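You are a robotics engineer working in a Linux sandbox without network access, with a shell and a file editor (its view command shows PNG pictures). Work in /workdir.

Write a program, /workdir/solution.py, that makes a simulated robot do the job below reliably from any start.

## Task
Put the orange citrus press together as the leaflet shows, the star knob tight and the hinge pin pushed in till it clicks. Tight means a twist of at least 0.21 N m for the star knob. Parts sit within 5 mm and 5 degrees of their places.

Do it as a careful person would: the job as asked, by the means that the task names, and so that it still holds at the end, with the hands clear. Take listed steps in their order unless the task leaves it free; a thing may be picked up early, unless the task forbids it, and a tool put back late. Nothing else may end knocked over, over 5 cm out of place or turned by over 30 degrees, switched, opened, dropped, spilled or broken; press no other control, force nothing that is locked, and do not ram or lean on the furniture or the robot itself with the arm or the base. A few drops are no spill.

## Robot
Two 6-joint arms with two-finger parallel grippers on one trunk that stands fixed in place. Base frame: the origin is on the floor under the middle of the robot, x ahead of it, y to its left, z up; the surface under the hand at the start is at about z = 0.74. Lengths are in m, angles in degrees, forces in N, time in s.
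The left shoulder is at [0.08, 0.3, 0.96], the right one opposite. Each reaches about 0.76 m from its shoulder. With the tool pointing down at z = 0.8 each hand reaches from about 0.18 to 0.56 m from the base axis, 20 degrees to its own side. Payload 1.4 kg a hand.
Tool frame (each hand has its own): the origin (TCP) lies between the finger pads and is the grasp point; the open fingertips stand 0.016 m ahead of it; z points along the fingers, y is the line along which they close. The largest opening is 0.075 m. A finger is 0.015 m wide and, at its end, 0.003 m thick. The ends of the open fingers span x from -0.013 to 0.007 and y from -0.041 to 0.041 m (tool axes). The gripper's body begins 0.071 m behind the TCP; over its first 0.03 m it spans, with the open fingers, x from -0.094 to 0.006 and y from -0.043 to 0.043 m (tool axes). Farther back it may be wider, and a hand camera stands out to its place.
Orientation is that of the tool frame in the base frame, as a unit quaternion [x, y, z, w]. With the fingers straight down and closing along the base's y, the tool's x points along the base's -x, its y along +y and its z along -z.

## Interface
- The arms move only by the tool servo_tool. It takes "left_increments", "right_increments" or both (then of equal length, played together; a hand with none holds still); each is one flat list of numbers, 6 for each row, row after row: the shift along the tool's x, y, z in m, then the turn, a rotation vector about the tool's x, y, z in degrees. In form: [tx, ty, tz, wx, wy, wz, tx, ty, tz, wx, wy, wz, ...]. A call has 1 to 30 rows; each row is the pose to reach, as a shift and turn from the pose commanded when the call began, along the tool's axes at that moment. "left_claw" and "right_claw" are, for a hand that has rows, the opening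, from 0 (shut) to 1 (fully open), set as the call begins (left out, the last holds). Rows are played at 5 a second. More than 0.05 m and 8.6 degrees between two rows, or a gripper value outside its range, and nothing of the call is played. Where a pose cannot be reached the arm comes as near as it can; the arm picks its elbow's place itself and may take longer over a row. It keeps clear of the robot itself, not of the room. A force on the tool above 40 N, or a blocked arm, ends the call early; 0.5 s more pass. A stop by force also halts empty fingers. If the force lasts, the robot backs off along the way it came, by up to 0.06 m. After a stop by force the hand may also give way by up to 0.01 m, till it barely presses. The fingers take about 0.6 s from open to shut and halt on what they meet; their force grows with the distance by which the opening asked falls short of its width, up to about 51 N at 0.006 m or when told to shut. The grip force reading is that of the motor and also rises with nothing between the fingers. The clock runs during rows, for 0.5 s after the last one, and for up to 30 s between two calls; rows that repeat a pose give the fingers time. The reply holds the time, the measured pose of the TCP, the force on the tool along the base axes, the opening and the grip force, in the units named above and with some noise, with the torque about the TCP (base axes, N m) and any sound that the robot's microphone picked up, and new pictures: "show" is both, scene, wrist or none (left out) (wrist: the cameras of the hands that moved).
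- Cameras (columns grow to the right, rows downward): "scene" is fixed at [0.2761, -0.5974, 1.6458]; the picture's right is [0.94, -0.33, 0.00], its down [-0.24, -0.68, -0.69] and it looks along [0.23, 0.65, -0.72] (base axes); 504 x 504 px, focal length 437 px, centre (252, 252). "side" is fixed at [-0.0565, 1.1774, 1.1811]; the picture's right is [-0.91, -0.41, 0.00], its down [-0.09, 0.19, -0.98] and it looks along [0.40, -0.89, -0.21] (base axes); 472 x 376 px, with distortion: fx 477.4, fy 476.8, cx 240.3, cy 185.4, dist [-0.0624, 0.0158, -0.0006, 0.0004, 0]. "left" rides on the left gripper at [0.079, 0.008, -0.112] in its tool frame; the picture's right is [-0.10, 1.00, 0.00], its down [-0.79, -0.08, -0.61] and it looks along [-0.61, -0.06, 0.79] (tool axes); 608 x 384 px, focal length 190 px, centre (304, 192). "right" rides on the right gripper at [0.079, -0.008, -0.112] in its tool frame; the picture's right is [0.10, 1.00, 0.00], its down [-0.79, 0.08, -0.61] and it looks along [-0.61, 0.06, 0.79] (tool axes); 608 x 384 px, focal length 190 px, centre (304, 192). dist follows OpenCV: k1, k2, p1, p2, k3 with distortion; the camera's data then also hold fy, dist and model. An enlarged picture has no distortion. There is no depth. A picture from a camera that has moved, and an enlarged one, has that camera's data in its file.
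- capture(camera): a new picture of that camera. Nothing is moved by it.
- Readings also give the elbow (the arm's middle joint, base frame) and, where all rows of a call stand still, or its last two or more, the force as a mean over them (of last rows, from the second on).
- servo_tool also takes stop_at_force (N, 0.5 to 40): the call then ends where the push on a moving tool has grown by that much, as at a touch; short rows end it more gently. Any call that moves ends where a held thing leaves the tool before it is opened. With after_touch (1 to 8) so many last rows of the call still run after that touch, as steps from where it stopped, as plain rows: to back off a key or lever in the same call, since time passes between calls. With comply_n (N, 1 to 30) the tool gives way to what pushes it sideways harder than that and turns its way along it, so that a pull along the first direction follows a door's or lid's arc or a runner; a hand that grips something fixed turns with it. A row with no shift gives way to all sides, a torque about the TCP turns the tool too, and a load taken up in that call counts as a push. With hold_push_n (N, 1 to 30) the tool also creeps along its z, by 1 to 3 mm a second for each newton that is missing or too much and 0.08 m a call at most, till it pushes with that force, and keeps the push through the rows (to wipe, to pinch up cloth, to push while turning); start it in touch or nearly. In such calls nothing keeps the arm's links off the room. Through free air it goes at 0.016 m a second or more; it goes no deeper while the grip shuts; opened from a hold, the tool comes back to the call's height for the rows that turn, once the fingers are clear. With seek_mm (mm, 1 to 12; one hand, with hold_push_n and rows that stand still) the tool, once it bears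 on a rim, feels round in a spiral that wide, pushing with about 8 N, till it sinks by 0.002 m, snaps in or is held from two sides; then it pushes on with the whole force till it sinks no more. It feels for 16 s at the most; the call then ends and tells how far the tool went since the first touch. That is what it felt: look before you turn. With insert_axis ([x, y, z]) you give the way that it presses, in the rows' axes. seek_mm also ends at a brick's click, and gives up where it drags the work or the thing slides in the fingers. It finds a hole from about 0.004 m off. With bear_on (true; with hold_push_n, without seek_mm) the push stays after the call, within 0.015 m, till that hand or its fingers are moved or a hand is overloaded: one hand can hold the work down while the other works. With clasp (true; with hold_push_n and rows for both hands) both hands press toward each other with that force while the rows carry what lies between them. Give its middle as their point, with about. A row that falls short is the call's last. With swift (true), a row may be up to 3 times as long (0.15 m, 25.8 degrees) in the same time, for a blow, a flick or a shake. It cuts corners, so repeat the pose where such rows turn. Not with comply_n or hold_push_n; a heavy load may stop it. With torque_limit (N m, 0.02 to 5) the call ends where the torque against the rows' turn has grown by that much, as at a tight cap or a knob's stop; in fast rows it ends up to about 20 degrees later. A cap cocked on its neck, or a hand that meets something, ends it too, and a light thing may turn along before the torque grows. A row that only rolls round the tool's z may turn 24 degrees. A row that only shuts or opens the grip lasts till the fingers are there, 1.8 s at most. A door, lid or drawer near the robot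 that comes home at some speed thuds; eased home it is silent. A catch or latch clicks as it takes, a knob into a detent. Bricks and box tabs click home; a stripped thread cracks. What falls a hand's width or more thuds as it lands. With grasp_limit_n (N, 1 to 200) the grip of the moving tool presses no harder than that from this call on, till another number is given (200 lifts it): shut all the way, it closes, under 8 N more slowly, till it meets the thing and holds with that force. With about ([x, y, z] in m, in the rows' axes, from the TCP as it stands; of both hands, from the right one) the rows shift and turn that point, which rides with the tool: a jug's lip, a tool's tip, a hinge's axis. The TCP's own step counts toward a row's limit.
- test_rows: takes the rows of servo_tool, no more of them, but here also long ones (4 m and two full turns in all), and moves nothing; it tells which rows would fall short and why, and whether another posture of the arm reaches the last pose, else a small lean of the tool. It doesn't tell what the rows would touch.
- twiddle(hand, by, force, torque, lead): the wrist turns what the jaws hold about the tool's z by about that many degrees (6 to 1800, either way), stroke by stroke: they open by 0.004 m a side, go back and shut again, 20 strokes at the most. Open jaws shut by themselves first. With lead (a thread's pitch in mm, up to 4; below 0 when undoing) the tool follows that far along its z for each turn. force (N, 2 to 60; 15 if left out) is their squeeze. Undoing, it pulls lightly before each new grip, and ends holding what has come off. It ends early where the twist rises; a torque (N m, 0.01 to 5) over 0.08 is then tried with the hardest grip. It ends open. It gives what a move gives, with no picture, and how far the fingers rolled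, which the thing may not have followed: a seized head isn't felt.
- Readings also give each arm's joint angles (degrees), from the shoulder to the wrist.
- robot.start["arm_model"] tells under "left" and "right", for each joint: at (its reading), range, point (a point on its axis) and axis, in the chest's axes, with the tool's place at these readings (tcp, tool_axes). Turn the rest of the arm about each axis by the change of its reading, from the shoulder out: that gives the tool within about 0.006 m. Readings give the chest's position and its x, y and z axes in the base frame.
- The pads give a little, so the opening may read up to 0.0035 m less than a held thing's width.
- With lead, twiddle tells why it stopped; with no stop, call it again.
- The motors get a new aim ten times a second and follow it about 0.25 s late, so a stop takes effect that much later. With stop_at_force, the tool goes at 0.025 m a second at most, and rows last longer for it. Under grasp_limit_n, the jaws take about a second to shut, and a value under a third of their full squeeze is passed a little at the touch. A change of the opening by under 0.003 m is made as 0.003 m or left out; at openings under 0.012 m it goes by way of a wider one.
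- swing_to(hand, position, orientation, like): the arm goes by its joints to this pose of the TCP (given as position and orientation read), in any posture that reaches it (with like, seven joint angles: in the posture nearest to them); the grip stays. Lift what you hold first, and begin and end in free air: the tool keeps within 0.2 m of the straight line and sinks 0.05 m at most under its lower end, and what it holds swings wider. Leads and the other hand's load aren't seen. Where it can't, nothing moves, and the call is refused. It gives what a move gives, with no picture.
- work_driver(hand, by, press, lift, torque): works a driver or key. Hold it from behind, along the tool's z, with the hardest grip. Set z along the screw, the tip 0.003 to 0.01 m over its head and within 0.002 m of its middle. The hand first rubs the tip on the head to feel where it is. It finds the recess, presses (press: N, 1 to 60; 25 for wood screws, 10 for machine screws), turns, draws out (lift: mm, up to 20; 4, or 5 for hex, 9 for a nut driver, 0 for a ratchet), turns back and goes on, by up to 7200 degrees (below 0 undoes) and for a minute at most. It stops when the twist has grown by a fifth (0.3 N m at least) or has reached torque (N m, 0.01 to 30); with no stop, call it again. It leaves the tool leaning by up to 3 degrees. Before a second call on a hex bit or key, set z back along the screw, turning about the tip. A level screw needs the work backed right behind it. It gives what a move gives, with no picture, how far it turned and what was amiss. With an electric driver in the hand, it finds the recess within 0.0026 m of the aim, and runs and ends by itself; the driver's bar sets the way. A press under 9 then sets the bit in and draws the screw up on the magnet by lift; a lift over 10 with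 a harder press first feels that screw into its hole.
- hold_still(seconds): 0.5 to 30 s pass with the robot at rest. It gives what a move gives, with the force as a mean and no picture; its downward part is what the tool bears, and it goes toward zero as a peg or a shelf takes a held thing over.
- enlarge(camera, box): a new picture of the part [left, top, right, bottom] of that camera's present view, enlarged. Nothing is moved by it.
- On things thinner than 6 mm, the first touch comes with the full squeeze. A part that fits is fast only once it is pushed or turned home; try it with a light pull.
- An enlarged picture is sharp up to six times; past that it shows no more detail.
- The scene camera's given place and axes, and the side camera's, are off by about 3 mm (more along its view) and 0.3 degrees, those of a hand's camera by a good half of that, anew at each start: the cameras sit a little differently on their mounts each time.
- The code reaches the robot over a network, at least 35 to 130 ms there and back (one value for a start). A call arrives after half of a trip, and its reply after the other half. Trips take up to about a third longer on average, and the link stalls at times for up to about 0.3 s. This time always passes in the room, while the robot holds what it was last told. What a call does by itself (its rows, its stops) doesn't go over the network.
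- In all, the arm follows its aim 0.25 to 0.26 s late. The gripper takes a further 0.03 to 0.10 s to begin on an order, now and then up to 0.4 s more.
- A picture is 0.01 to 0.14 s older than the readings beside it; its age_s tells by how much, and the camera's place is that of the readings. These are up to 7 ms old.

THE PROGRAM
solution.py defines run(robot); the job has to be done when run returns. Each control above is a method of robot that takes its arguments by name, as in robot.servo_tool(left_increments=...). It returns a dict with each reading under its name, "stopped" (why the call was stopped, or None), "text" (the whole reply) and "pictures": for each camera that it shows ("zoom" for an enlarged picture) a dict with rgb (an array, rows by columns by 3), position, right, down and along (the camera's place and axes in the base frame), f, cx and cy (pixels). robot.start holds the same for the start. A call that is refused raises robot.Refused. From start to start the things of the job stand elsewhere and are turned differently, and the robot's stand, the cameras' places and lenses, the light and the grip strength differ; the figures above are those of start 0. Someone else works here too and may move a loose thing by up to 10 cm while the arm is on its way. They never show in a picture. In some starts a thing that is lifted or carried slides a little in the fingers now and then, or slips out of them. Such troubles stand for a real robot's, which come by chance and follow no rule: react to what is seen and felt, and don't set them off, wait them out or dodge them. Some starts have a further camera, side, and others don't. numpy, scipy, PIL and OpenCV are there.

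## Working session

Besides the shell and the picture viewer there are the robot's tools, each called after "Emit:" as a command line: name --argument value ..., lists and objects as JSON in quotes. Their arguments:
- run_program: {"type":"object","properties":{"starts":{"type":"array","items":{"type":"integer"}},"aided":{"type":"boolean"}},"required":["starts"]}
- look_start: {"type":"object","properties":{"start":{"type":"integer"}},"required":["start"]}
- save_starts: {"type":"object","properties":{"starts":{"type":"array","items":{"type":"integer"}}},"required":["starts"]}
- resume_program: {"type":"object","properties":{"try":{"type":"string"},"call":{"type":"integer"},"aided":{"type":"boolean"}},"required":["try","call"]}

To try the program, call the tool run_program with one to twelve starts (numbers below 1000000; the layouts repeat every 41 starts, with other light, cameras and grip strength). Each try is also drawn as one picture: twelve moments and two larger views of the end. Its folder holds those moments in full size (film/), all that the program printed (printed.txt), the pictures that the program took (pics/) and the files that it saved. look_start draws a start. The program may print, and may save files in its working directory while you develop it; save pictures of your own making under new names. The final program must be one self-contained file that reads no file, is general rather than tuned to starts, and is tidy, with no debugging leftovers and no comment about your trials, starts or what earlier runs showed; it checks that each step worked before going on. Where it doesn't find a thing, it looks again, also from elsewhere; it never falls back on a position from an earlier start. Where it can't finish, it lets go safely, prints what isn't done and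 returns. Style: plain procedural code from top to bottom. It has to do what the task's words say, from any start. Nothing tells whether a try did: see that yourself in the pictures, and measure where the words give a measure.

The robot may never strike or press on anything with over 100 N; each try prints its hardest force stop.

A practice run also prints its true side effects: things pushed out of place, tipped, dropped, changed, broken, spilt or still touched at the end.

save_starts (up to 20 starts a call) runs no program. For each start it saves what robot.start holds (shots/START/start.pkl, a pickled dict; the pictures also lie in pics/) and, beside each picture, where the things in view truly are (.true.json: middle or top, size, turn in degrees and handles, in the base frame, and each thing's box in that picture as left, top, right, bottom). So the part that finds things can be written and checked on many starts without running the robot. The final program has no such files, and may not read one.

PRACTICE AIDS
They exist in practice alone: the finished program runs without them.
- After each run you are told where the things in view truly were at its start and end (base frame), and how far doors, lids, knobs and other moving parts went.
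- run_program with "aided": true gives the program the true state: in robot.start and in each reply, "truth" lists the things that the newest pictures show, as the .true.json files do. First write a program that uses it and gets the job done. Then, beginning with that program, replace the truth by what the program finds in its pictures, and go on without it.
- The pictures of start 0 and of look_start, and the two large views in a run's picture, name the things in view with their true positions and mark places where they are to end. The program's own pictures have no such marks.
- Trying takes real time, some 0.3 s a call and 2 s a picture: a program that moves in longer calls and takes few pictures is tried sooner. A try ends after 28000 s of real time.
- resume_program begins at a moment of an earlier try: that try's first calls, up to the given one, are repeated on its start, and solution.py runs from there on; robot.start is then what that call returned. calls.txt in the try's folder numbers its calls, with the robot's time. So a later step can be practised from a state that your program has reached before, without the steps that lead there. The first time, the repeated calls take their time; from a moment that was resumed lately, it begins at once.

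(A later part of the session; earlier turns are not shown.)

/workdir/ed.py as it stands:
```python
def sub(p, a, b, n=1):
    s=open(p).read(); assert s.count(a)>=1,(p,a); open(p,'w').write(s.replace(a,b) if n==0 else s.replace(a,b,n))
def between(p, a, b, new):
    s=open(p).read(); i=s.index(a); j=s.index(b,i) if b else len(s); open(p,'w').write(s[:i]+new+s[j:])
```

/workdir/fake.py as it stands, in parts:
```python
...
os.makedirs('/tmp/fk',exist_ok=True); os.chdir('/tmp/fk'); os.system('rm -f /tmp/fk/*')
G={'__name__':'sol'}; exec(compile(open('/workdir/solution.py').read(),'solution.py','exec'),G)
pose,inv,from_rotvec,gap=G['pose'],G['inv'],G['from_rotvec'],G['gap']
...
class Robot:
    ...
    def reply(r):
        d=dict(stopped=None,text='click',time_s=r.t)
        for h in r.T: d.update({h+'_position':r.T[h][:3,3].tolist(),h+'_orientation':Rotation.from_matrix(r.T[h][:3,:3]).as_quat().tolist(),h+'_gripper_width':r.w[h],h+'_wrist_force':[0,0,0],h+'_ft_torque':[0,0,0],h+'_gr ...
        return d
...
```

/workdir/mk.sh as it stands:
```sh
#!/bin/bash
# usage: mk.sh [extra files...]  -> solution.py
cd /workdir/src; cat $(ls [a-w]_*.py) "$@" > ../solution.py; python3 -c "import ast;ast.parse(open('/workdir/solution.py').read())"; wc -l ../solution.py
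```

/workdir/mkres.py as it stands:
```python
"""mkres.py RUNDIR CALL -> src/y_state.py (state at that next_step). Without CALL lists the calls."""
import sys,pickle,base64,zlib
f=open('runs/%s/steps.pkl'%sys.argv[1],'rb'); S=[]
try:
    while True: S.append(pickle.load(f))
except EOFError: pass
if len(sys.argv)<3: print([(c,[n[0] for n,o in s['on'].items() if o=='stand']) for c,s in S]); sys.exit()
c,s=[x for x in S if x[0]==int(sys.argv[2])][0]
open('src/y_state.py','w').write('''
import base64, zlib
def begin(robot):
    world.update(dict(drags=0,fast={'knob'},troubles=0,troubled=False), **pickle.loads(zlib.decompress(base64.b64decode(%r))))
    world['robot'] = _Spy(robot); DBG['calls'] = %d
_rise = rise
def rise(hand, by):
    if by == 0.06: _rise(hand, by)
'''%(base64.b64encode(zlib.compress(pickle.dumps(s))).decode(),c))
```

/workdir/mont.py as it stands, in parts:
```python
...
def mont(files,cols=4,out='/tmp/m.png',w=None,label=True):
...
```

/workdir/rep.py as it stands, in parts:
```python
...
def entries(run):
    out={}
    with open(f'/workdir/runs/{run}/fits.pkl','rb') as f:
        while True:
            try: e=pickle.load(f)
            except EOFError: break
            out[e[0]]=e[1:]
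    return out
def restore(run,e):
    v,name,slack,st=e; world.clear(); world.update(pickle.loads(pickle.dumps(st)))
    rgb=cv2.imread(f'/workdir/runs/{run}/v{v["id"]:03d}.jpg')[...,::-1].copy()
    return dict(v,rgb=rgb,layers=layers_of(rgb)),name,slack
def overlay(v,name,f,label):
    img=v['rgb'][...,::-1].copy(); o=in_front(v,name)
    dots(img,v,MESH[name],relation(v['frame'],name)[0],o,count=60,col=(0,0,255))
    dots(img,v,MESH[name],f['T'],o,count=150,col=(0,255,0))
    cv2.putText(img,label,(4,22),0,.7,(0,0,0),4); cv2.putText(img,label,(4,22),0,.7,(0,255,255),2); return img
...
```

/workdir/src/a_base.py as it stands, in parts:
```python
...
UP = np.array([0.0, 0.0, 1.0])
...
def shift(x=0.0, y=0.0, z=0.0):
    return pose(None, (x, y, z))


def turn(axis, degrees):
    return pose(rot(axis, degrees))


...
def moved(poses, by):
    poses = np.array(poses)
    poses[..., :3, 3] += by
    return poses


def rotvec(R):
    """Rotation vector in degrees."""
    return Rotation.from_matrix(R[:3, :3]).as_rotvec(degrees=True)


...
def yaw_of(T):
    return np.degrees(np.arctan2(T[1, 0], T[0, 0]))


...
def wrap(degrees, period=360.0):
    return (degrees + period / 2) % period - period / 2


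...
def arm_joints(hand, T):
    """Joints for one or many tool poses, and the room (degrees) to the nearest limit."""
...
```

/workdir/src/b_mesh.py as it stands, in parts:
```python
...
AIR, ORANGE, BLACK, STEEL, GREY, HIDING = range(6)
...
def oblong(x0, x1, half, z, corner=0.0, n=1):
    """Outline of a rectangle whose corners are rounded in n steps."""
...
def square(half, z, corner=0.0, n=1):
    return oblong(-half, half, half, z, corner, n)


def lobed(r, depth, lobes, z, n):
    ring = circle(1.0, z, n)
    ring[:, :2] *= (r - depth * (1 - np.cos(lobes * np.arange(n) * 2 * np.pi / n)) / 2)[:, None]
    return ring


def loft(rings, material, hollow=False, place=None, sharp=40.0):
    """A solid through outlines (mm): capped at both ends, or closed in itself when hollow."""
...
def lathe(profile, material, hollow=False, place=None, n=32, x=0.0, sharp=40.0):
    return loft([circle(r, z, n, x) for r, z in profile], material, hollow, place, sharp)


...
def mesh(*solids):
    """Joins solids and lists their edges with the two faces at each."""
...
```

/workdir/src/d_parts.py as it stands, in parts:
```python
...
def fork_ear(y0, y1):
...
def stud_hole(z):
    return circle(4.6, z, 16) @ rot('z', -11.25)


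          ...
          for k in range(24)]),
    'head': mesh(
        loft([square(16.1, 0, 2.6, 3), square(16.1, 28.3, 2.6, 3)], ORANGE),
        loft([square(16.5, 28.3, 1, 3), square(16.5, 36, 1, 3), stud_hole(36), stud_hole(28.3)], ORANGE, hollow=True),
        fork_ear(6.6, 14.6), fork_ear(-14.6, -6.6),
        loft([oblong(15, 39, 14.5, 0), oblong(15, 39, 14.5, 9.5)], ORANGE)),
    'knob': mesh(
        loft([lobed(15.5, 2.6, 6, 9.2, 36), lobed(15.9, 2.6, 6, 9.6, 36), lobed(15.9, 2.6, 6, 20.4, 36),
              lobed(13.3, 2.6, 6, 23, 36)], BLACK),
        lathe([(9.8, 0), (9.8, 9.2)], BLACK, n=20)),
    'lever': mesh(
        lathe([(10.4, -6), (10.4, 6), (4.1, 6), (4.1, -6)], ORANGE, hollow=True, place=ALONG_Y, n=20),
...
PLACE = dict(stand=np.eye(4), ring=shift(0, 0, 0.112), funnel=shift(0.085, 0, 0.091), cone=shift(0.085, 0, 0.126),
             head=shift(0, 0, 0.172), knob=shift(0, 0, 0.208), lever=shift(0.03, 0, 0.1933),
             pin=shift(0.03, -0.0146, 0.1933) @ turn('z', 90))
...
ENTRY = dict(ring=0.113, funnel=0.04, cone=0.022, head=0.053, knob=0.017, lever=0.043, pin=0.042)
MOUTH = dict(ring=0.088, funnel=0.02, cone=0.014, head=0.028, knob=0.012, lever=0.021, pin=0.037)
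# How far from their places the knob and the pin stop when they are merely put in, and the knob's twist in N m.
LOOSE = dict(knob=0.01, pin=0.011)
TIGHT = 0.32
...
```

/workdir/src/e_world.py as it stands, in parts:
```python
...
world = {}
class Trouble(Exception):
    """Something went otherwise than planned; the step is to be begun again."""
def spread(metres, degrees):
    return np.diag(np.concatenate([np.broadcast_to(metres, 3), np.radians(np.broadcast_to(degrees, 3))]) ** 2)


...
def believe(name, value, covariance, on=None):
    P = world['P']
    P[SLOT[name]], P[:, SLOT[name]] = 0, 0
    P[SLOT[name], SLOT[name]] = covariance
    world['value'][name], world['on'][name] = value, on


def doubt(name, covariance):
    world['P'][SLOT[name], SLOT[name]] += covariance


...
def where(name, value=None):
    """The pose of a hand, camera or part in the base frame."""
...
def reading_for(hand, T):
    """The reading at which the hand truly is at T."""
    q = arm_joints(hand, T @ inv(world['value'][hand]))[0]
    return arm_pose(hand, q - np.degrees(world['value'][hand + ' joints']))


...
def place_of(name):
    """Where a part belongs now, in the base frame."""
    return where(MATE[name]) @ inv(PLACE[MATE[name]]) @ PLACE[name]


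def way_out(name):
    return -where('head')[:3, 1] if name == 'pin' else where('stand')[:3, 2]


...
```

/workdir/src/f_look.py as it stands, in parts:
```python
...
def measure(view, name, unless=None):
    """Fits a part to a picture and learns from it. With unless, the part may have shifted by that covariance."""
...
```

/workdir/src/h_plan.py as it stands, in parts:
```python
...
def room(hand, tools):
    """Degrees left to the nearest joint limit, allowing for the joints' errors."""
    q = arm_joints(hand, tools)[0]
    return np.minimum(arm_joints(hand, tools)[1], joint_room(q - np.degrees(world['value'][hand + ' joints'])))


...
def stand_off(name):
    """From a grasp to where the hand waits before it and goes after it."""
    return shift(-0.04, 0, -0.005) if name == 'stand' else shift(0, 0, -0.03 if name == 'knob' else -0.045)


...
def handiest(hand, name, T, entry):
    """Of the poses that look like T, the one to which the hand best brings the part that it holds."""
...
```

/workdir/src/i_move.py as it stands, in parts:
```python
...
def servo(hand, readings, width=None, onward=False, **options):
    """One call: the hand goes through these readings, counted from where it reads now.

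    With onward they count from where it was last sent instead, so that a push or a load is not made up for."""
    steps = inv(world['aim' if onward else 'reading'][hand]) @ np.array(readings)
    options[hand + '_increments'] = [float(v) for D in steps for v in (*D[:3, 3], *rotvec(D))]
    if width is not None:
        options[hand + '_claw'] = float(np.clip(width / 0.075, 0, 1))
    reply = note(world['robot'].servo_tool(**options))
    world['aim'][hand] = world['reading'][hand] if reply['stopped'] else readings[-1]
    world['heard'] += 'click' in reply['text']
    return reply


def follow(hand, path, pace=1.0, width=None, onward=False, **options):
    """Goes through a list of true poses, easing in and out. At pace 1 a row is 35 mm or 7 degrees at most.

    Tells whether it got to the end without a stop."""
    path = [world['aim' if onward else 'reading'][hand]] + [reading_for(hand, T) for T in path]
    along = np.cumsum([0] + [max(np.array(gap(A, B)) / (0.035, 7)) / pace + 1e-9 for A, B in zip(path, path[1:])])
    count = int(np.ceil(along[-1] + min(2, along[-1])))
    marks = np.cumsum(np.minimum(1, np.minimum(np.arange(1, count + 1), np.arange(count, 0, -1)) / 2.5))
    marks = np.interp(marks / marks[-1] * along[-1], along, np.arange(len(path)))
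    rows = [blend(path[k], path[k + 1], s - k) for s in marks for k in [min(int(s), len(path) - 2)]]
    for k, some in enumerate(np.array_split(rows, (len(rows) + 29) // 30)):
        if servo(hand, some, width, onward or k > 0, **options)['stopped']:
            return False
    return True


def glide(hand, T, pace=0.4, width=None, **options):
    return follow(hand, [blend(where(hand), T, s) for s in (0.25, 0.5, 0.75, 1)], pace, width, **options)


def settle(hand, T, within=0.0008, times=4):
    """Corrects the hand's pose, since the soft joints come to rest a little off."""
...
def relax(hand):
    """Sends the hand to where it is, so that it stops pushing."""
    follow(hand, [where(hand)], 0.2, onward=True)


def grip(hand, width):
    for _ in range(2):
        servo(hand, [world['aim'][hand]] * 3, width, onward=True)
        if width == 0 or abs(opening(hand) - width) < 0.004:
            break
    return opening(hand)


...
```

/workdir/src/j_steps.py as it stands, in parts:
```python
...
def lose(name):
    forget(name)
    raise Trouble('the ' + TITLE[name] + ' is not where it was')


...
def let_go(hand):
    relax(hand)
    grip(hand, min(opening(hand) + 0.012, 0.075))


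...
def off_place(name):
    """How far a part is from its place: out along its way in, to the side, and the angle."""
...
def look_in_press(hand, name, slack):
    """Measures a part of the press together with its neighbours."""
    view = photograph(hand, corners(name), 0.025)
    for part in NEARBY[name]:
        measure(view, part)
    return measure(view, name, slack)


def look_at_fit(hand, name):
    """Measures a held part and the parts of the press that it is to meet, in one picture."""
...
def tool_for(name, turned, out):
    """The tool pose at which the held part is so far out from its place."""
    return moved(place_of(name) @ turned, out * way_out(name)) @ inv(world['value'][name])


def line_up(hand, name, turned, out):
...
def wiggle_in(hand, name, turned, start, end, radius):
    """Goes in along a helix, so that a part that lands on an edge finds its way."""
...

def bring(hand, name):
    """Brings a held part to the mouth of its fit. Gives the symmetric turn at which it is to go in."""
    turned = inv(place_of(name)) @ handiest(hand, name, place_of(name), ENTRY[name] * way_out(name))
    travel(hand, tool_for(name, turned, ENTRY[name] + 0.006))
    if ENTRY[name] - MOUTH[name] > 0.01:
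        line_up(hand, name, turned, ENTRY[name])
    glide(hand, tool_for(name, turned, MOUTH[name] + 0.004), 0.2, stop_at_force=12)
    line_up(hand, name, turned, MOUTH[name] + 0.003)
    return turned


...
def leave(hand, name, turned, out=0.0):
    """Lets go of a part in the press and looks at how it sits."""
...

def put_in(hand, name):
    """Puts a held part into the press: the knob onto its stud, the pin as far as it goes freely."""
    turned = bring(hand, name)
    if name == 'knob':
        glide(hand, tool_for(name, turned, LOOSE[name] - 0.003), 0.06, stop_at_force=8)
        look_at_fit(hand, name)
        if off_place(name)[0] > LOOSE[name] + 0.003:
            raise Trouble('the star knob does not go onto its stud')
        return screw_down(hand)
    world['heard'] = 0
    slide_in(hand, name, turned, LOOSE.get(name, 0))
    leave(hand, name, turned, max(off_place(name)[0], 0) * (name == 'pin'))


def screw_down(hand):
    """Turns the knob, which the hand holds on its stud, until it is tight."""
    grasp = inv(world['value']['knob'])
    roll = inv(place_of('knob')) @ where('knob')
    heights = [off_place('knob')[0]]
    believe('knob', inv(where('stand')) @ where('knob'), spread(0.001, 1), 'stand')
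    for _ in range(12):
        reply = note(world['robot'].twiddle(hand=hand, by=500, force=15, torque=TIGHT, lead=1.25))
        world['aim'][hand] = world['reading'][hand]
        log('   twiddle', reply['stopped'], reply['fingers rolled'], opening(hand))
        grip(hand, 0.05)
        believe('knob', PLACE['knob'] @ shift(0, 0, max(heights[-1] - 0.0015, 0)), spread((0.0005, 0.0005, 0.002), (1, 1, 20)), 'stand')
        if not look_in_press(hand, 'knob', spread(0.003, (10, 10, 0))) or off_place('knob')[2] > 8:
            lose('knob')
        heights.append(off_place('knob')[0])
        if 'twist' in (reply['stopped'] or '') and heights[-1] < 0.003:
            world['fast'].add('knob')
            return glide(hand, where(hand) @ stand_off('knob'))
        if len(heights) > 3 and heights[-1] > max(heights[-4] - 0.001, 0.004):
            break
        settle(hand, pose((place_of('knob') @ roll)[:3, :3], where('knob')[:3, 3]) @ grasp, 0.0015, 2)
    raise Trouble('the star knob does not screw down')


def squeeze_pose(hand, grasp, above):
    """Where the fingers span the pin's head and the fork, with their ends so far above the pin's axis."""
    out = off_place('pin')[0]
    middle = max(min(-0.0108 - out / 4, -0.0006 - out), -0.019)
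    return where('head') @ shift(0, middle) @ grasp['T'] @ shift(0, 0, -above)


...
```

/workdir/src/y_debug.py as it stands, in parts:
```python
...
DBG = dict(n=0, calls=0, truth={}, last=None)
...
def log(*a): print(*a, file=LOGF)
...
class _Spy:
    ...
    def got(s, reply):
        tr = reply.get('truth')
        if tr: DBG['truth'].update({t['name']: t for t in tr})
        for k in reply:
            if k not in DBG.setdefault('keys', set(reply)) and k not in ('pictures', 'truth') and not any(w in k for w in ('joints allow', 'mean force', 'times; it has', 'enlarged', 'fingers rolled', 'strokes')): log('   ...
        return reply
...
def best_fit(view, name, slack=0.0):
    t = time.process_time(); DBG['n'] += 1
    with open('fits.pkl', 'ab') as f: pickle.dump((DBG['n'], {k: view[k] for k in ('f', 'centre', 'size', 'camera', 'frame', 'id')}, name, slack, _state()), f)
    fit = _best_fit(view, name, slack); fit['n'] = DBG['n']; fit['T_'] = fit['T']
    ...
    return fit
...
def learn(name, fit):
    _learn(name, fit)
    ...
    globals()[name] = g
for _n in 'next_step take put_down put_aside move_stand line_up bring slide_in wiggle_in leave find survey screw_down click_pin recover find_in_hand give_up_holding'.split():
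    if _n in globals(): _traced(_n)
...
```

```bash
cd /workdir && cat > /tmp/e.py <<'E'
import sys; sys.path.insert(0,'/workdir')
from ed import *
sub('mkres.py','''    world.update(dict(drags=0,fast={'knob'},troubles=0,troubled=False), **pickle''','''    world.update({}, **pickle''')
sub('mkres.py','''    if by == 0.06: _rise(hand, by)''','''    DBG['rises'] = DBG.get('rises', 0) + 1
    if DBG['rises'] > 2: _rise(hand, by)''')
p='src/d_parts.py'
between(p,"    'head': mesh(","    'lever': mesh(",'''    'head': mesh(
        loft([square(16.1, 0.4, 2.6, 3), square(16.1, 28.3, 2.6, 3)], ORANGE),
        loft([square(16.3, 28.3, 0.4, 3), square(16.3, 35.6, 0.4, 3), stud_hole(35.6), stud_hole(28.3)], ORANGE, hollow=True),
        fork_ear(6.6, 14.5), fork_ear(-14.5, -6.6),
        loft([oblong(15, 39, 14.5, 0.4), oblong(15, 39, 14.5, 9.5)], ORANGE)),
    'knob': mesh(
        loft([lobed(r, 3.1, 6, z, 36) for r, z in ((15.45, 10.2), (15.85, 10.6), (15.85, 20.4), (13.3, 23))], BLACK),
        lathe([(9.8, 0), (9.8, 10.2)], BLACK, n=20)),
''')
sub(p,"LOOSE = dict(knob=0.01, pin=0.011)","LOOSE = dict(knob=0.008, pin=0.011)")
p='src/i_move.py'
sub(p,'''    options[hand + '_increments'] = [float(v) for D in steps for v in (*D[:3, 3], *rotvec(D))]
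''','''    options[hand + '_increments'] = [float(v) for D in steps for v in (*D[:3, 3], *rotvec(D))]
''')
sub(p,'''    world['heard'] += 'click' in reply['text']''','''    world['heard'] += any(sound in reply.get('heard', '') for sound in ('click', 'snap'))''')
sub(p,'''    for k, some in enumerate(np.array_split(rows, (len(rows) + 29) // 30)):''','''    for k, some in enumerate(np.array_split(rows, int(max(len(rows) / 30.01, along[-1] * pace / 25)) + 1)):''')
sub(p,'''def grip(hand, width):
    for _ in range(2):
        servo(hand, [world['aim'][hand]] * 3, width, onward=True)''','''def grip(hand, width, force=200):
    for _ in range(2):
        servo(hand, [world['aim'][hand]] * 3, width, onward=True, grasp_limit_n=force)''')
p='src/j_steps.py'
sub(p,'''def bring(hand, name):
    """Brings a held part to the mouth of its fit. Gives the symmetric turn at which it is to go in."""
    turned = inv(place_of(name)) @ handiest(hand, name, place_of(name), ENTRY[name] * way_out(name))
''','''def bring(hand, name, turned):
    """Brings a held part, turned in that way, to the mouth of its fit."""
''')
sub(p,'''    line_up(hand, name, turned, MOUTH[name] + 0.003)
    return turned
''','''    line_up(hand, name, turned, MOUTH[name] + 0.003)
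''')
between(p,"def put_in(hand, name):","def squeeze_pose(",'''def put_in(hand, name):
    """Puts a held part into the press: the pin as far as it goes freely, the knob till it is tight."""
    if name == 'knob':
        start_thread(hand)
        return screw_down(hand)
    turned = inv(place_of(name)) @ handiest(hand, name, place_of(name), ENTRY[name] * way_out(name))
    bring(hand, name, turned)
    world['heard'] = 0
    slide_in(hand, name, turned, LOOSE.get(name, 0))
    leave(hand, name, turned, max(off_place(name)[0], 0) * (name == 'pin'))


# ---------------------------------------------------------------- the star knob

KNOB_GRASP = shift(0, 0, 0.027) @ turn('y', 180) @ shift(0.003)


def round_stud(grasp, first, last, out=0.0, lead=0.0):
    """Tool poses that turn clockwise about the stud from one angle to another, sinking by lead a turn."""
    angles = np.linspace(first, last, int(abs(last - first) / 5) + 2)
    return np.array([place_of('knob') @ shift(0, 0, out - lead * (a - first) / 360) @ turn('z', -a) @ grasp for a in angles])


def longest_stroke(hand, grasp, out):
    """The angles between which the wrist can turn about the stud."""
    angles, tools = np.linspace(0, 360, 74), round_stud(grasp, 0, 360, out)
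    order = np.argsort(arm_joints(hand, tools)[0][:, 5])
    runs = np.split(order, np.flatnonzero(room(hand, tools)[order] < 5))
    run = max(runs, key=len)[1:]
    if len(run) < 15:
        raise Trouble('the wrist has no room to turn the star knob')
    return angles[run[0]], angles[run[0]] + (angles[run[-1]] - angles[run[0]]) % 360


def holds_fast(hand):
    """Tries with a light pull whether the thread has caught what the hand holds."""
    relax(hand)
    before = where(hand)
    glide(hand, moved(before, 0.009 * UP), 0.06, stop_at_force=9)
    rose = (where(hand) - before)[2, 3]
    log('   rose %.1f' % (1000 * rose))
    return rose < 0.004


def start_thread(hand):
    """Sets the held knob on its stud and turns it on with a light push."""
    first, last = longest_stroke(hand, inv(world['value']['knob']), LOOSE['knob'])
    turned, pressed = turn('z', -first), LOOSE['knob'] - 0.003
    bring(hand, 'knob', turned)
    for radius in (0.0015, 0.0025, 0.003, 0.002):
        wiggle_in(hand, 'knob', turned, MOUTH['knob'] + 0.002, pressed, radius)
        look_at_fit(hand, 'knob')
        follow(hand, round_stud(inv(world['value']['knob']), first, last, pressed), onward=True, stop_at_force=20)
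        look_at_fit(hand, 'knob')
        if holds_fast(hand):
            return
        follow(hand, round_stud(inv(world['value']['knob']), last, first, ENTRY['knob']), 2, swift=True)
        line_up(hand, 'knob', turned, MOUTH['knob'] + 0.003)
    raise Trouble('the star knob does not catch on its thread')


def twist_on(hand):
    """The twist that the hand puts on what it holds, clockwise from above."""
    return world['reply'][hand + '_ft_torque'][2]


def screw_down(hand):
    """Turns the knob, which has caught on its thread, stroke by stroke until it is tight."""
    first, last = longest_stroke(hand, KNOB_GRASP, 0)
    out, total = LOOSE['knob'] - 0.001, last - first
    log('   range', first, last)
    for stroke in range(22):
        relax(hand)
        grip(hand, 0.06)
        now = first + (-yaw_of(inv(place_of('knob')) @ where(hand) @ inv(KNOB_GRASP)) - first + 60) % 360 - 60
        follow(hand, round_stud(KNOB_GRASP, now, first), 3, swift=True)
        believe('knob', PLACE['knob'] @ shift(0, 0, out), spread((0.0003, 0.0003, 0.002), (0.5, 0.5, 20)), 'stand')
        if not look_in_press(hand, 'knob', spread(0.003, (10, 10, 0))) or off_place('knob')[2] > 8:
            lose('knob')
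        out = off_place('knob')[0]
        log('   stroke', stroke, 'total', total, 'knob yaw %.0f' % wrap(yaw_of(world['value']['knob']), 60))
        settle(hand, round_stud(KNOB_GRASP, first, first)[0], 0.0012, 2)
        if total < 1750:
            grip(hand, 0, 12)
            follow(hand, round_stud(KNOB_GRASP, first, last, lead=0.00125), 2, onward=True, swift=True, torque_limit=0.3)
            log('    tq', np.array(world['reply'][hand + '_ft_torque']) * 100, 'lag', rotvec(inv(world['reading'][hand]) @ world['aim'][hand]))
            total += (-yaw_of(inv(place_of('knob')) @ where(hand) @ inv(KNOB_GRASP)) - first + 60) % 360 - 60
            continue
        grip(hand, 0)
        a = first
        while a < last:
            step = 8 if abs(twist_on(hand)) < 0.17 else 2
            a += step
            total += step
            r = servo(hand, [reading_for(hand, round_stud(KNOB_GRASP, a, a)[0])] * 2, onward=True)
            log('    tq', total, np.array(r[hand + '_ft_torque']) * 100, 'lag', rotvec(inv(world['reading'][hand]) @ world['aim'][hand]), r[hand + '_gripper_force'])
            DBG['hi'] = DBG.get('hi', 0) + 1 if abs(twist_on(hand)) > 0.55 else 0
            if DBG['hi'] > 3 or abs(twist_on(hand)) > 0.9:
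                world['fast'].add('knob')
                let_go(hand)
                look_in_press(hand, 'knob', spread(0.003, (10, 10, 20)))
                return glide(hand, where(hand) @ stand_off('knob'))
    raise Trouble('the star knob does not screw down')


# ---------------------------------------------------------------- the hinge pin

''')
sub('src/y_debug.py',"'next_step take","'start_thread next_step take")
sub('src/y_debug.py',"'fingers rolled', 'strokes')","'fingers rolled', 'strokes', 'stops so far', 'stopped in row')")
E
python3 /tmp/e.py
cat > src/z_pin.py <<'E'

_slide_in = slide_in
def slide_in(hand, name, turned, end):
    if name != 'pin':
        return _slide_in(hand, name, turned, end)
    def report(what):
        look_at_fit(hand, name)
        log('PIN', what, '%.1f' % (1000 * off_place(name)[0]), np.array(world['reply'][hand + '_wrist_force']))
        return off_place(name)[0] < 0.0165
    def push(out): return tool_for(name, turned, out)
    glide(hand, push(0.028), 0.08, stop_at_force=14); report('mouth')
    glide(hand, push(0.014), 0.08, stop_at_force=14)
    done = report('straight')
    X, Z = where('head')[:3, 0], where('head')[:3, 2]
    S = np.linspace(0, 1, 31)[1:]
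    def at(out, twist=0, sway=np.zeros(3)):
        return reading_for(hand, moved(tool_for(name, turned @ turn('x', twist), out), sway))
    for what in PINPLAN:
        if done: break
        rows = dict(twist=lambda: [at(0.014, 8 * np.sin(6 * np.pi * s)) for s in S],
                    updown=lambda: [at(0.014, 0, 0.004 * np.sin(8 * np.pi * s) * Z) for s in S],
                    side=lambda: [at(0.014, 0, 0.005 * np.sin(8 * np.pi * s) * X) for s in S],
                    peck=lambda: [at(0.021 - 0.008 * np.sin(8 * np.pi * s - np.pi * 1.5), 0, 0.003 * (np.cos(2 * np.pi * s) * X + np.sin(2 * np.pi * s) * Z)) for s in S])[what]()
        servo(hand, rows, onward=True)
        done = report(what)
    if not done:
        raise SystemError('stuck')
    glide(hand, push(0.009), 0.08, stop_at_force=14); report('end')
PINPLAN = ['twist', 'updown', 'side', 'peck']
E
python3 mkres.py 015_start8 200; ./mk.sh y_debug.py; python3 fake.py 8 2>&1 | tail -5; ./mk.sh y_debug.py y_state.py z_pin.py; cat fake.py | head -60
```

```text
2181 ../solution.py
END calls 141 real 9s cpu 10s fitted ['ring', 'funnel', 'cone', 'head']
ert d<=.05 and a<=8.6,(d,a); prev=D
                                                              ^^^^^^^^^^^^^^^^^
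AssertionError: (np.float64(6.206335383118183e-17), np.float64(10.910911668019308))

2219 ../solution.py
"""Kinematic stub: catches Python errors in the flow. usage: fake.py START"""
import sys,os,pickle,numpy as np,json
from scipy.spatial.transform import Rotation
os.makedirs('/tmp/fk',exist_ok=True); os.chdir('/tmp/fk'); os.system('rm -f /tmp/fk/*')
G={'__name__':'sol'}; exec(compile(open('/workdir/solution.py').read(),'solution.py','exec'),G)
pose,inv,from_rotvec,gap=G['pose'],G['inv'],G['from_rotvec'],G['gap']
s=int(sys.argv[1])
class Robot:
    class Refused(Exception): pass
    def __init__(r):
        r.start=pickle.load(open(f'/workdir/shots/{s}/start.pkl','rb'))
        r.start['truth']=list(pickle.load(open('/workdir/truth.pkl','rb'))[s].values())
        r.T={h:pose(Rotation.from_quat(r.start[h+'_orientation']).as_matrix(),r.start[h+'_position']) for h in('left','right')}
        r.w=dict(left=.075,right=.075); r.t=0
        r.cam={c:pose(np.array([p['right'],p['down'],p['along']]).T,p['position']) for c,p in r.start['pictures'].items()}
        r.mount={h:inv(r.T[h])@r.cam[h] for h in r.T}
    def reply(r):
        d=dict(stopped=None,text='click',time_s=r.t)
        for h in r.T: d.update({h+'_position':r.T[h][:3,3].tolist(),h+'_orientation':Rotation.from_matrix(r.T[h][:3,:3]).as_quat().tolist(),h+'_gripper_width':r.w[h],h+'_wrist_force':[0,0,0],h+'_ft_torque':[0,0,0],h+'_gripper_force':0})
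        return d
    def servo_tool(r,**k):
        for h in r.T:
            if h+'_increments' in k:
                rows=np.array(k[h+'_increments']).reshape(-1,6); assert 1<=len(rows)<=30; prev=np.eye(4)
                for x in rows:
                    D=pose(from_rotvec(x[3:]),x[:3]); d,a=gap(prev,D); assert d<=.05 and a<=8.6,(d,a); prev=D
                r.T[h]=r.T[h]@prev; r.t+=.2*len(rows)+.5
                if h+'_claw' in k: r.w[h]=k[h+'_claw']*.075 or Robot.W
        return r.reply()
    def hold_still(r,**k): return r.reply()
    def twiddle(r,**k): return dict(r.reply(),stopped='twist',**{'fingers rolled':5})
    def enlarge(r,camera,box):
        p=dict(r.start['pictures'][camera]); C=r.cam[camera] if camera=='scene' else r.T[camera]@r.mount[camera]
        z=p['rgb'].shape[1]/(box[2]-box[0])
        p.update(position=C[:3,3],right=C[:3,0],down=C[:3,1],along=C[:3,2],f=p['f']*z,cx=(p['cx']-box[0])*z,cy=(p['cy']-box[1])*z)
        return dict(pictures=dict(zoom=p))
TRUE=pickle.load(open('/workdir/truth.pkl','rb'))[s]
def bf(view,name,slack=0.):
    T,H=G['relation'](view['frame'],name)
    return dict(T=T,H=H,S=H@G['world']['P']@H.T+np.eye(6)*1e-8+slack,offset=np.zeros(6),information=np.eye(6)*1e5,score=.8,length=.3,surprise=0,slack=slack,evidence=30,colour=1)
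G['_best_fit']=bf
_take=G['take']
def take(h,n,g): Robot.W=g['width']; return _take(h,n,g)
G['take']=take
_find=G['find']
def find(camera,plan,n,rests,least):
    if n=='knob': _find(camera,plan,n,rests,least)
    t=TRUE.get(G['TN'][n],dict(centre=[.45,-.09,0],yaw=0)); c=t['centre']
    T=G['shift'](c[0],c[1],.74 if n in('stand','board') else .749)@G['turn']('z',G['wrap'](t['yaw'],90) if n=='board' else t['yaw']+90*(n=='pin'))@G['rest_pose'](n,(0,0))
    G['believe'](n,T,G['lying'](n,T)); return True
G['find']=find
G['run'](Robot())
os.system('tail -%s log.txt'%(sys.argv[2] if len(sys.argv)>2 else 3))
```

```bash
cd /workdir && python3 - <<'E'
from ed import *
sub('fake.py',"assert d<=.05 and a<=8.6,(d,a)","assert d<=.05*(1+2*k.get('swift',0)) and a<=8.6*(1+2*k.get('swift',0)),(d,a)")
sub('fake.py',"text='click',","text='click',heard='snap',")
sub('fake.py',"h+'_ft_torque':[0,0,0]","h+'_ft_torque':[0,0,.95]")
sub('fake.py',"G['run'](Robot())","G['holds_fast']=lambda h: True\nG['run'](Robot())")
E
./mk.sh y_debug.py; python3 fake.py 8 2>&1 | tail -5; grep -A14 ^screw_down /tmp/fk/log.txt | cut -c1-120;  ./mk.sh y_debug.py y_state.py z_pin.py
```

```text
2181 ../solution.py
   EXTRA heard snap
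  #297 s l n21  off [-0.  0.  0.] 0.0 F[0 0 0] w75.0 
END calls 297 real 22s cpu 22s fitted ['ring', 'funnel', 'cone', 'head', 'knob', 'lever', 'pin']
screw_down(left) #138
   range 241.64383561643837 478.35616438356163
   EXTRA heard snap
  #139 s l n1 on  off [0. 0. 0.] 0.0 F[0 0 0] w29.0 
   EXTRA heard snap
  #140 s l n3 on w=60 200 off [0. 0. 0.] 0.0 F[0 0 0] w60.0 
   EXTRA heard snap
  #141 s l n7 True off [0. 0. 0.] 0.0 F[0 0 0] w60.0 
   EXTRA heard snap
  #142 s l n7 on True off [0. 0. 0.] 0.0 F[0 0 0] w60.0 
  m136 #143 l head ok sc0.80 ev30 su0 co1.00 len300 d[0. 0. 0.][0. 0. 0.] 0.0s
    learn m136 err [-33.3 170.1 163. ] off 0.0 0.0 0.0
  m137 #143 l knob ok sc0.80 ev30 su0 co1.00 len300 d[0. 0. 0.][0. 0. 0.] 0.0s
  m138 #143 l knob~ ok sc0.80 ev30 su0 co1.00 len300 d[0. 0. 0.][0. 0. 0.] 0.0s
    learn m137 err [  0.6 305.1 206.5] off 7.0 0.0 0.0
2219 ../solution.py
```

Emit:
resume_program --try "015_start8" --call 200 --aided true

```text
start 8: the program ran to its end; ended at 632 s after 238 calls; force stops 0; side effects: press pin is still touched; picture: runs/016_start8/film.png
truly, at the start (base frame, m): citrus press stand middle [0.451, 0.283, 0.85], turned -1.0 degrees; ring arm middle [0.44, 0.05, 0.767], turned -104.0 degrees; juice funnel middle [0.497, -0.16, 0.774], turned -104.0 degrees; reamer cone middle [0.388, -0.103, 0.769], turned -104.0 degrees; fork head middle [0.362, 0.132, 0.767], turned -104.0 degrees; press lever middle [0.548, 0.008, 0.786], turned -104.0 degrees; star knob middle [0.316, -0.003, 0.76], turned 69.0 degrees; hinge pin middle [0.337, 0.048, 0.759], turned -104.0 degrees; dried pineapple packet middle [0.3, 0.405, 0.753], turned -82.0 degrees; parts board middle [0.438, -0.023, 0.744], turned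 -104.0 degrees; candied ginger tin middle [0.41, 0.408, 0.753], turned -105.0 degrees; filler cap middle [0.28, 0.49, 0.749], turned -90.0 degrees; chard marker middle [0.365, 0.525, 0.775], turned -90.0 degrees; vent cap middle [0.42, -0.275, 0.75], turned -90.0 degrees; berry bar middle [0.515, 0.4, 0.75], turned -96.0 degrees; kale marker middle [0.415, 0.525, 0.775], turned -90.0 degrees
truly, at the end (base frame, m): citrus press stand middle [0.377, 0.302, 0.85], turned -1.0 degrees; ring arm middle [0.378, 0.303, 0.87], turned -1.0 degrees; juice funnel middle [0.404, 0.303, 0.857], turned 14.0 degrees; reamer cone middle [0.405, 0.301, 0.887], turned -90.0 degrees; fork head middle [0.331, 0.303, 0.93], turned -1.0 degrees; press lever middle [0.439, 0.3, 0.906], turned -2.0 degrees; star knob middle [0.319, 0.303, 0.959], turned 117.0 degrees; hinge pin middle [0.349, 0.274, 0.933], turned 0.0 degrees; dried pineapple packet middle [0.3, 0.405, 0.753], turned -82.0 degrees; candied ginger tin middle [0.41, 0.408, 0.753], turned -105.0 degrees; berry bar middle [0.515, 0.4, 0.75], turned -96.0 degrees; filler cap middle [0.28, 0.49, 0.749], turned -90.0 degrees; chard marker middle [0.365, 0.525, 0.775], turned -90.0 degrees; lamp post middle [0.531, 0.498, 0.835], turned -90.0 degrees; kale marker middle [0.415, 0.525, 0.775], turned -90.0 degrees; basil marker middle [0.465, 0.525, 0.775], turned -90.0 degrees
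```

```bash
cd /workdir; d=$(ls -d runs/016*); awk '/^start_thread/{p=1} p{print}' $d/log.txt | grep -v '^  m\|EXTRA stop' | cut -c1-118 | sed -n '8,75p'
```

```text
  #212 s l n1  off [ 0.3 -0.6 -0.3] 0.2 F[1 1 1] w30.8 
    learn m8 err [-2.9  2.8  0.6] off 15.2 0.5 0.0
    learn m10 err [-2.8  3.9 -0.3] off -0.2 0.6 0.3
wiggle_in(left knob . 0.014 0.005 0.0015) #213
  #214 s l n30 16 off [ 0.4 -1.7  2.1] 0.6 F[ 2  2 10] w30.8 
    learn m11 err [-2.6  3.3 -0.7] off 6.9 0.9 1.3
    learn m13 err [-2.7  3.9 -0.3] off -0.2 0.6 0.2
  #216 s l n19 on 20 off [-1.5 -1.   2.7] 0.6 F[-1  1  3] w30.8 
  #217 s l n18 on 20 off [1.2 1.6 1.9] 1.1 F[ 0 -2  7] w30.8 
    learn m14 err [-2.2  5.4  1. ] off 7.6 1.0 0.9
    learn m16 err [-2.8  4.1 -0.2] off -0.1 0.5 0.2
  #219 s l n2 on  off [ 0.7  0.6 -0. ] 0.3 F[-4  0  0] w30.8 
  #220 s l n7 9 off [ 0.1 -1.4 -8.5] 0.2 F[3 0 1] w30.8 stopped in row 4 (left hand): the force on the tool changed by
   rose 0.5
screw_down(left) #220
   range 236.7123287671233 478.3561643835617
  #221 s l n1 on  off [ 0.1  0.1 -0.1] 0.2 F[-2  0  0] w30.8 
  #222 s l n3 on w=60 200 off [-0.2 -0.4 -0.3] 0.2 F[2 0 2] w59.9 
  #223 s l n7 True off [1.3 1.5 0.9] 0.4 F[-1 -1  1] w59.9 
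  #224 s l n7 on True off [ 1.6 -0.6  0.6] 0.5 F[3 1 1] w59.9 
    learn m17 err [-2.8  4.  -0.2] off -0.0 0.4 0.3
    learn m18 err [-2.8  3.9 -0.5] off 6.1 0.3 0.6
   stroke 0 total 241.6438356164384 knob yaw 2
  #226 s l n1  off [-0.5 -0.4 -0.2] 0.3 F[-1  0 -1] w59.9 
  #227 s l n3 on w=0 12 off [-0.6  0.5 -0.3] 0.4 F[-2  0  0] w31.6 
  #228 s l n10 on True 0.3 off [ 0.4 -1.4  0.4] 1.0 F[0 1 0] w31.6 
  #229 s l n10 on True 0.3 off [-0.2 -0.3  0.3] 0.8 F[1 0 1] w31.6 
    tq [-4. -6.  3.] lag [-0.  -0.1  0.8]
  #230 s l n2 on  off [-0.2  0.   0.2] 0.1 F[2 0 0] w31.6 
  #231 s l n3 on w=60 200 off [-0.  -0.3  0. ] 0.2 F[-2  1 -1] w59.7 
  #232 s l n7 True off [-1.1  0.1 -0.4] 0.2 F[-2 -1 -1] w59.7 
  #233 s l n7 on True off [ 0.4  0.8 -0.3] 0.1 F[3 1 2] w59.7 
    learn m20 err [-2.7  4.  -0.1] off 0.1 0.3 0.2
    learn m21 err [-2.7  3.7 -0. ] off 5.6 0.2 0.5
   stroke 1 total 482.5318842947711 knob yaw 1
  #235 s l n1  off [-0.3 -0.4 -0.5] 0.4 F[-2  0 -2] w59.7 
  #236 s l n3 on w=0 12 off [-0. -0.  0.] 0.4 F[-1  0  0] w31.6 
  #237 s l n10 on True 0.3 off [ 0.4 -1.1  0.1] 0.9 F[3 0 2] w31.6 
  #238 s l n10 on True 0.3 off [-0.1 -0.7  0.1] 1.3 F[1 1 0] w31.6 
    tq [-12. -18.   6.] lag [-0.4 -0.2  1.3]
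  #239 s l n2 on  off [ 0.1 -0.4 -0.1] 0.4 F[-4  1  1] w31.6 
  #240 s l n3 on w=60 200 off [ 0.3 -0.7 -0.1] 0.3 F[-2  1 -2] w59.7 
  #241 s l n7 True off [-0.5 -0.8  1.4] 0.3 F[-3  0 -2] w59.7 
  #242 s l n7 on True off [ 0.9 -0.6  0.4] 0.3 F[2 1 1] w59.7 
    learn m23 err [-2.6  3.9 -0. ] off 0.1 0.2 0.2
    learn m24 err [-2.6  3.6  0.2] off 4.8 0.2 0.5
   stroke 2 total 722.99641969826 knob yaw 1
  #244 s l n3 on w=0 12 off [-0.3 -0.5  0.3] 0.3 F[-1  0 -1] w31.6 
  #245 s l n10 on True 0.3 off [ 0.2 -0.7  0.5] 0.7 F[-2  0  0] w31.6 
  #246 s l n10 on True 0.3 off [-0.3  0.1  0.7] 0.9 F[ 2 -1  3] w31.6 
    tq [-14. -14.   7.] lag [-0.1 -0.1  0.9]
  #247 s l n2 on  off [-0.2 -0.2  0.2] 0.2 F[ 0 -1  0] w31.6 
  #248 s l n3 on w=60 200 off [-0.8  0.   0.3] 0.2 F[-1  0  0] w59.4 
  #249 s l n7 True off [ 0.3 -0.  -0.8] 0.2 F[-1  0 -1] w59.4 
  #250 s l n7 on True off [ 1.3  0.6 -0.7] 0.4 F[3 0 2] w59.4 
    learn m26 err [-2.5  3.8 -0. ] off 0.2 0.1 0.2
    learn m27 err [-2.5  3.5 -0.4] off 4.2 0.2 0.5
   stroke 3 total 963.8525491296961 knob yaw 0
  #252 s l n1  off [-0.3 -0.5  0. ] 0.3 F[-1  0  0] w59.4 
  #253 s l n3 on w=0 12 off [-0.2 -0.7  0.1] 0.3 F[ 1 -1  0] w31.6 
  #254 s l n10 on True 0.3 off [-0.5 -0.9  0.2] 0.9 F[-1  0  0] w31.6 
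  #255 s l n10 on True 0.3 off [-0.1  0.5  0.5] 1.0 F[ 2 -1  0] w31.6 
    tq [ -2. -15.   3.] lag [-0.5 -0.3  0.7]
  #256 s l n2 on  off [-0.1 -0.7 -0. ] 0.3 F[-3  1 -1] w31.6 
  #257 s l n3 on w=60 200 off [-0.1 -0.6  0.5] 0.3 F[ 2 -1 -1] w59.7 
  #258 s l n7 True off [-1.2 -0.2  0.7] 0.3 F[-5  0 -2] w59.7 
  #259 s l n7 on True off [-0.2  0.6  0.1] 0.3 F[2 1 2] w59.7 
    learn m29 err [-2.4  3.7  0. ] off 0.2 0.1 0.3
```

```bash
cd /workdir && d=runs/016_start8; awk '/stroke 7/{p=1} p{print} /^take/{if(p)exit}' $d/log.txt | grep 'tq\|stroke\|EXTRA\|learn' | cut -c1-100 | tail -n 42; awk '/^leave\(left lever/{p=1} p{print}' $d/log.txt | grep -v '^  m\|EXTRA stop' | cut -c1-110 | grep -A1 'PIN\|n30\|lever' | tail -n 50
```

```text
    tq 1991.6321426190525 [-37. -45.   6.] lag [ 0.2 -0.1  0.5] 59.1
    tq 1999.6321426190525 [-14. -12.   2.] lag [ 0.2 -0.3  0.3] 58.7
    tq 2007.6321426190525 [-24. -36.   6.] lag [ 0.4 -0.2  0.5] 58.8
    tq 2015.6321426190525 [25. 24.  6.] lag [ 0.1 -0.1  0.8] 58.7
    tq 2023.6321426190525 [-10. -20.   9.] lag [ 0.3 -0.2  0.7] 58.9
    tq 2031.6321426190525 [-19.   6.   7.] lag [ 0.2 -0.1  0.4] 58.4
    tq 2039.6321426190525 [-22.  -5.   7.] lag [ 0.1 -0.3  0.7] 58.1
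    tq 2047.6321426190525 [-17. -14.   7.] lag [ 0.  -0.3  0.5] 58.9
    tq 2055.6321426190525 [-41.   0.   6.] lag [ 0.  -0.3  0.6] 57.7
    tq 2063.6321426190525 [-20.  -6.   6.] lag [-0.1 -0.2  0.5] 58.6
    tq 2071.6321426190525 [-35.  16.   8.] lag [-0.  -0.1  0.4] 58.3
    tq 2079.6321426190525 [-32.  34.   8.] lag [-0.1 -0.2  0.5] 58.9
    tq 2087.6321426190525 [-18.   0.   2.] lag [-0.1 -0.1  0.4] 58.0
    tq 2095.6321426190525 [-23.  35.   6.] lag [-0.1 -0.2  0.6] 58.2
    tq 2103.6321426190525 [-21.  21.   6.] lag [-0.2 -0.5  0.4] 58.2
    tq 2111.6321426190525 [-8. 52.  6.] lag [-0.1 -0.2  0.1] 58.0
    tq 2119.6321426190525 [  2. -35.   2.] lag [-0.2 -0.2  0.6] 58.1
    tq 2127.6321426190525 [ 9. 13.  7.] lag [-0.4 -0.2  1. ] 58.0
    tq 2135.6321426190525 [-10.  49.   5.] lag [-0.2 -0.2  0. ] 57.5
    tq 2143.6321426190525 [-12.  11.   4.] lag [-0.2 -0.2  0.3] 57.7
    tq 2151.6321426190525 [  3. -19.   5.] lag [-0.2 -0.2  0.4] 57.6
    tq 2159.6321426190525 [ 8. 46. 12.] lag [-0.  -0.3  0.6] 57.9
    tq 2167.6321426190525 [16. 33. 23.] lag [ 0.  -0.4  1.4] 58.1
    tq 2169.6321426190525 [-19. -37.  16.] lag [-0.2 -0.2  1.7] 58.2
    learn m41 err [-2.2  3.6  0.1] off 0.3 0.2 0.4
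    learn m42 err [-2.3  3.1  0.6] off 0.2 0.2 0.5
   stroke 8 total 2169.6321426190525 knob yaw -6
    tq 2177.6321426190525 [-5. 40. 26.] lag [-0.   0.3  2.9] 59.0
    tq 2179.6321426190525 [ -2. -40.  36.] lag [-0.1  0.4  2.4] 58.5
    tq 2181.6321426190525 [  1. -48.  41.] lag [0.1 0.4 2.6] 59.0
    tq 2183.6321426190525 [ 7. 24. 37.] lag [-0.1  0.4  3.2] 59.1
    tq 2185.6321426190525 [  4. -27.  51.] lag [0.1 0.4 3. ] 59.3
    tq 2187.6321426190525 [  6. -45.  52.] lag [0.1 0.4 3.3] 59.2
    tq 2189.6321426190525 [  7. -37.  58.] lag [0.2 0.3 3.5] 59.0
    tq 2191.6321426190525 [ -2. -36.  57.] lag [0.2 0.4 3.8] 59.1
    tq 2193.6321426190525 [ 7. 58. 54.] lag [0.3 0.2 4.3] 59.0
    tq 2195.6321426190525 [13. 38. 63.] lag [ 0.4 -0.   4.7] 58.6
    tq 2197.6321426190525 [ 0. 51. 63.] lag [0.3 0.  4.5] 59.7
    tq 2199.6321426190525 [ -4. -44.  81.] lag [ 0.4 -0.1  5.2] 59.2
    tq 2201.6321426190525 [ 4. 47. 67.] lag [ 0.3 -0.   5. ] 59.0
    learn m44 err [-2.1  3.6  0.1] off 0.3 0.3 0.4
    learn m46 err [-2.4  3.6  0. ] off -0.3 0.8 2.8
leave(left lever . .) #391
  #392 s l n1 on  off [ 0.1  0.8 -0.2] 0.2 F[-4 -1 -2] w11.1 
--
PIN mouth 28.2 [ 1.8 -1.3 -0.4]
  #429 s l n8 14 off [-0.3 -6.6 -0.3] 1.7 F[ 2 -7  4] w21.3 
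--
PIN straight 22.3 [ 2.2 -6.6  3.9]
  #431 s l n30 on  off [-0.4 -6.5 -2.1] 2.0 F[-4 -3 -1] w21.3 
    learn m105 err [-2.8  4.5 -1.7] off 21.5 1.9 0.3
--
PIN twist 21.6 [-4.4 -3.2 -0.6]
  #433 s l n30 on  off [-0.5 -7.6 -2.6] 2.0 F[-4 -1 -4] w21.3 
    learn m108 err [-1.9  4.7 -1. ] off 22.3 2.2 0.3
--
PIN updown 22.4 [-4.  -1.4 -4.2]
  #435 s l n30 on  off [-0.7 -6.8 -1.1] 1.9 F[-4 -2 -2] w21.3 
    learn m111 err [-1.9  4.4 -0.8] off 21.6 1.2 0.5
--
PIN side 21.7 [-3.7 -2.5 -2.4]
  #437 s l n30 on  off [-2.2 -7.8 -1.8] 2.6 F[ 1 -5 -1] w21.3 
    learn m114 err [-1.9  4.4 -1.7] off 21.6 1.6 1.3
--
PIN peck 21.8 [ 1.3 -5.1 -0.6]
STOP stuck
END calls 438 real 895s cpu 32s fitted ['ring', 'funnel', 'cone', 'head', 'knob', 'lever']
```

```bash
cd /workdir && cat > /tmp/l.py <<'E'
import sys; sys.path.insert(0,'/workdir')
from rep import *
np.set_printoptions(precision=1,suppress=True)
ims=[]
for run in ['012_start8','015_start10','015_start14','015_start22','016_start8']:
    E=entries(run)
    ns=[n for n,e in E.items() if e[1]=='head' and e[3]['on'].get('lever')=='stand' and np.ndim(e[2])==0 and e[0]['frame'][0]!='s']
    for n in ns[:2]+ns[4:6]:
        v,_,_=restore(run,E[n])
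        for k in range(2):
            doubt('lever',spread(.002,2)); a=measure(v,'head'); f=best_fit(v,'lever'); learn('lever',f)
        D=inv(place_of('lever'))@where('lever')
        print(run,n,a,'%.2f'%f['score'],1000*D[:3,3],rotvec(D),'pin out %.0f'%(1000*(where('pin')-place_of('pin'))[:3,3]@way_out('pin')))
        if run[:3]=='016':
            img=overlay(v,'lever',f,str(n)); ims.append(img)
mont(ims,2,w=760)
E
python3 /tmp/l.py
```

```text
012_start8 207 True 0.54 [-0.1  0.1  1.5] [-0.7  1.7 -1.2] pin out 236
012_start8 224 True 0.68 [ 0.1 -0.  -0.7] [-0.4  1.  -0.6] pin out 42
012_start8 233 False 0.54 [-0.7  2.7  0.6] [-0.2  0.7 -1.3] pin out 12
012_start8 234 True 0.63 [0.5 0.5 1.9] [-0.3  1.8 -2.2] pin out 15
015_start10 407 True 0.55 [-0.2  0.2 -0.9] [-0.7  1.3 -1. ] pin out 242
015_start10 416 True 0.58 [-0.2 -2.6  1.7] [1.8 1.7 0.6] pin out 41
015_start10 425 True 0.52 [ 1.3 -0.5  0.1] [ 0.8  1.1 -0.9] pin out 22
015_start10 428 True 0.58 [ 0.1 -2.5  3.8] [ 2.2  2.4 -0.6] pin out 39
015_start14 326 True 0.46 [ 1.9  0.2 -0.2] [-0.7  2.1 -1.5] pin out 240
015_start14 347 True 0.48 [2.5 1.  4.4] [ 0.5  3.6 -1.6] pin out 41
015_start14 356 False 0.56 [2.2 3.1 1.3] [-0.1  3.3 -2.2] pin out 22
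015_start14 359 False 0.49 [ 2.4 -1.9  0.5] [-0.3  2.8 -1.8] pin out 39
015_start22 334 True 0.57 [3.2 0.3 0.4] [-0.6  2.2 -1. ] pin out 236
015_start22 353 True 0.48 [ 5.3 -1.9 -0.3] [1.1 1.9 1.1] pin out 41
015_start22 362 False 0.51 [ 4.4 -5.5  1.8] [1.8 3.  0.7] pin out 40
015_start22 363 True 0.55 [ 3.3 -3.3  2. ] [-3.   2.6  1.7] pin out 37
016_start8 79 True 0.54 [ 1.4  0.2 -0.2] [-0.4  1.9 -0.9] pin out 239
016_start8 98 True 0.64 [ 2.3 -0.2 -2.7] [-0.8  1.9 -0.5] pin out 41
016_start8 107 True 0.57 [ 0.9  0.8 -0.5] [-0.5  1.8 -0.9] pin out 22
016_start8 110 True 0.61 [3.1 1.2 0.8] [-0.3  3.7 -1.7] pin out 22
```

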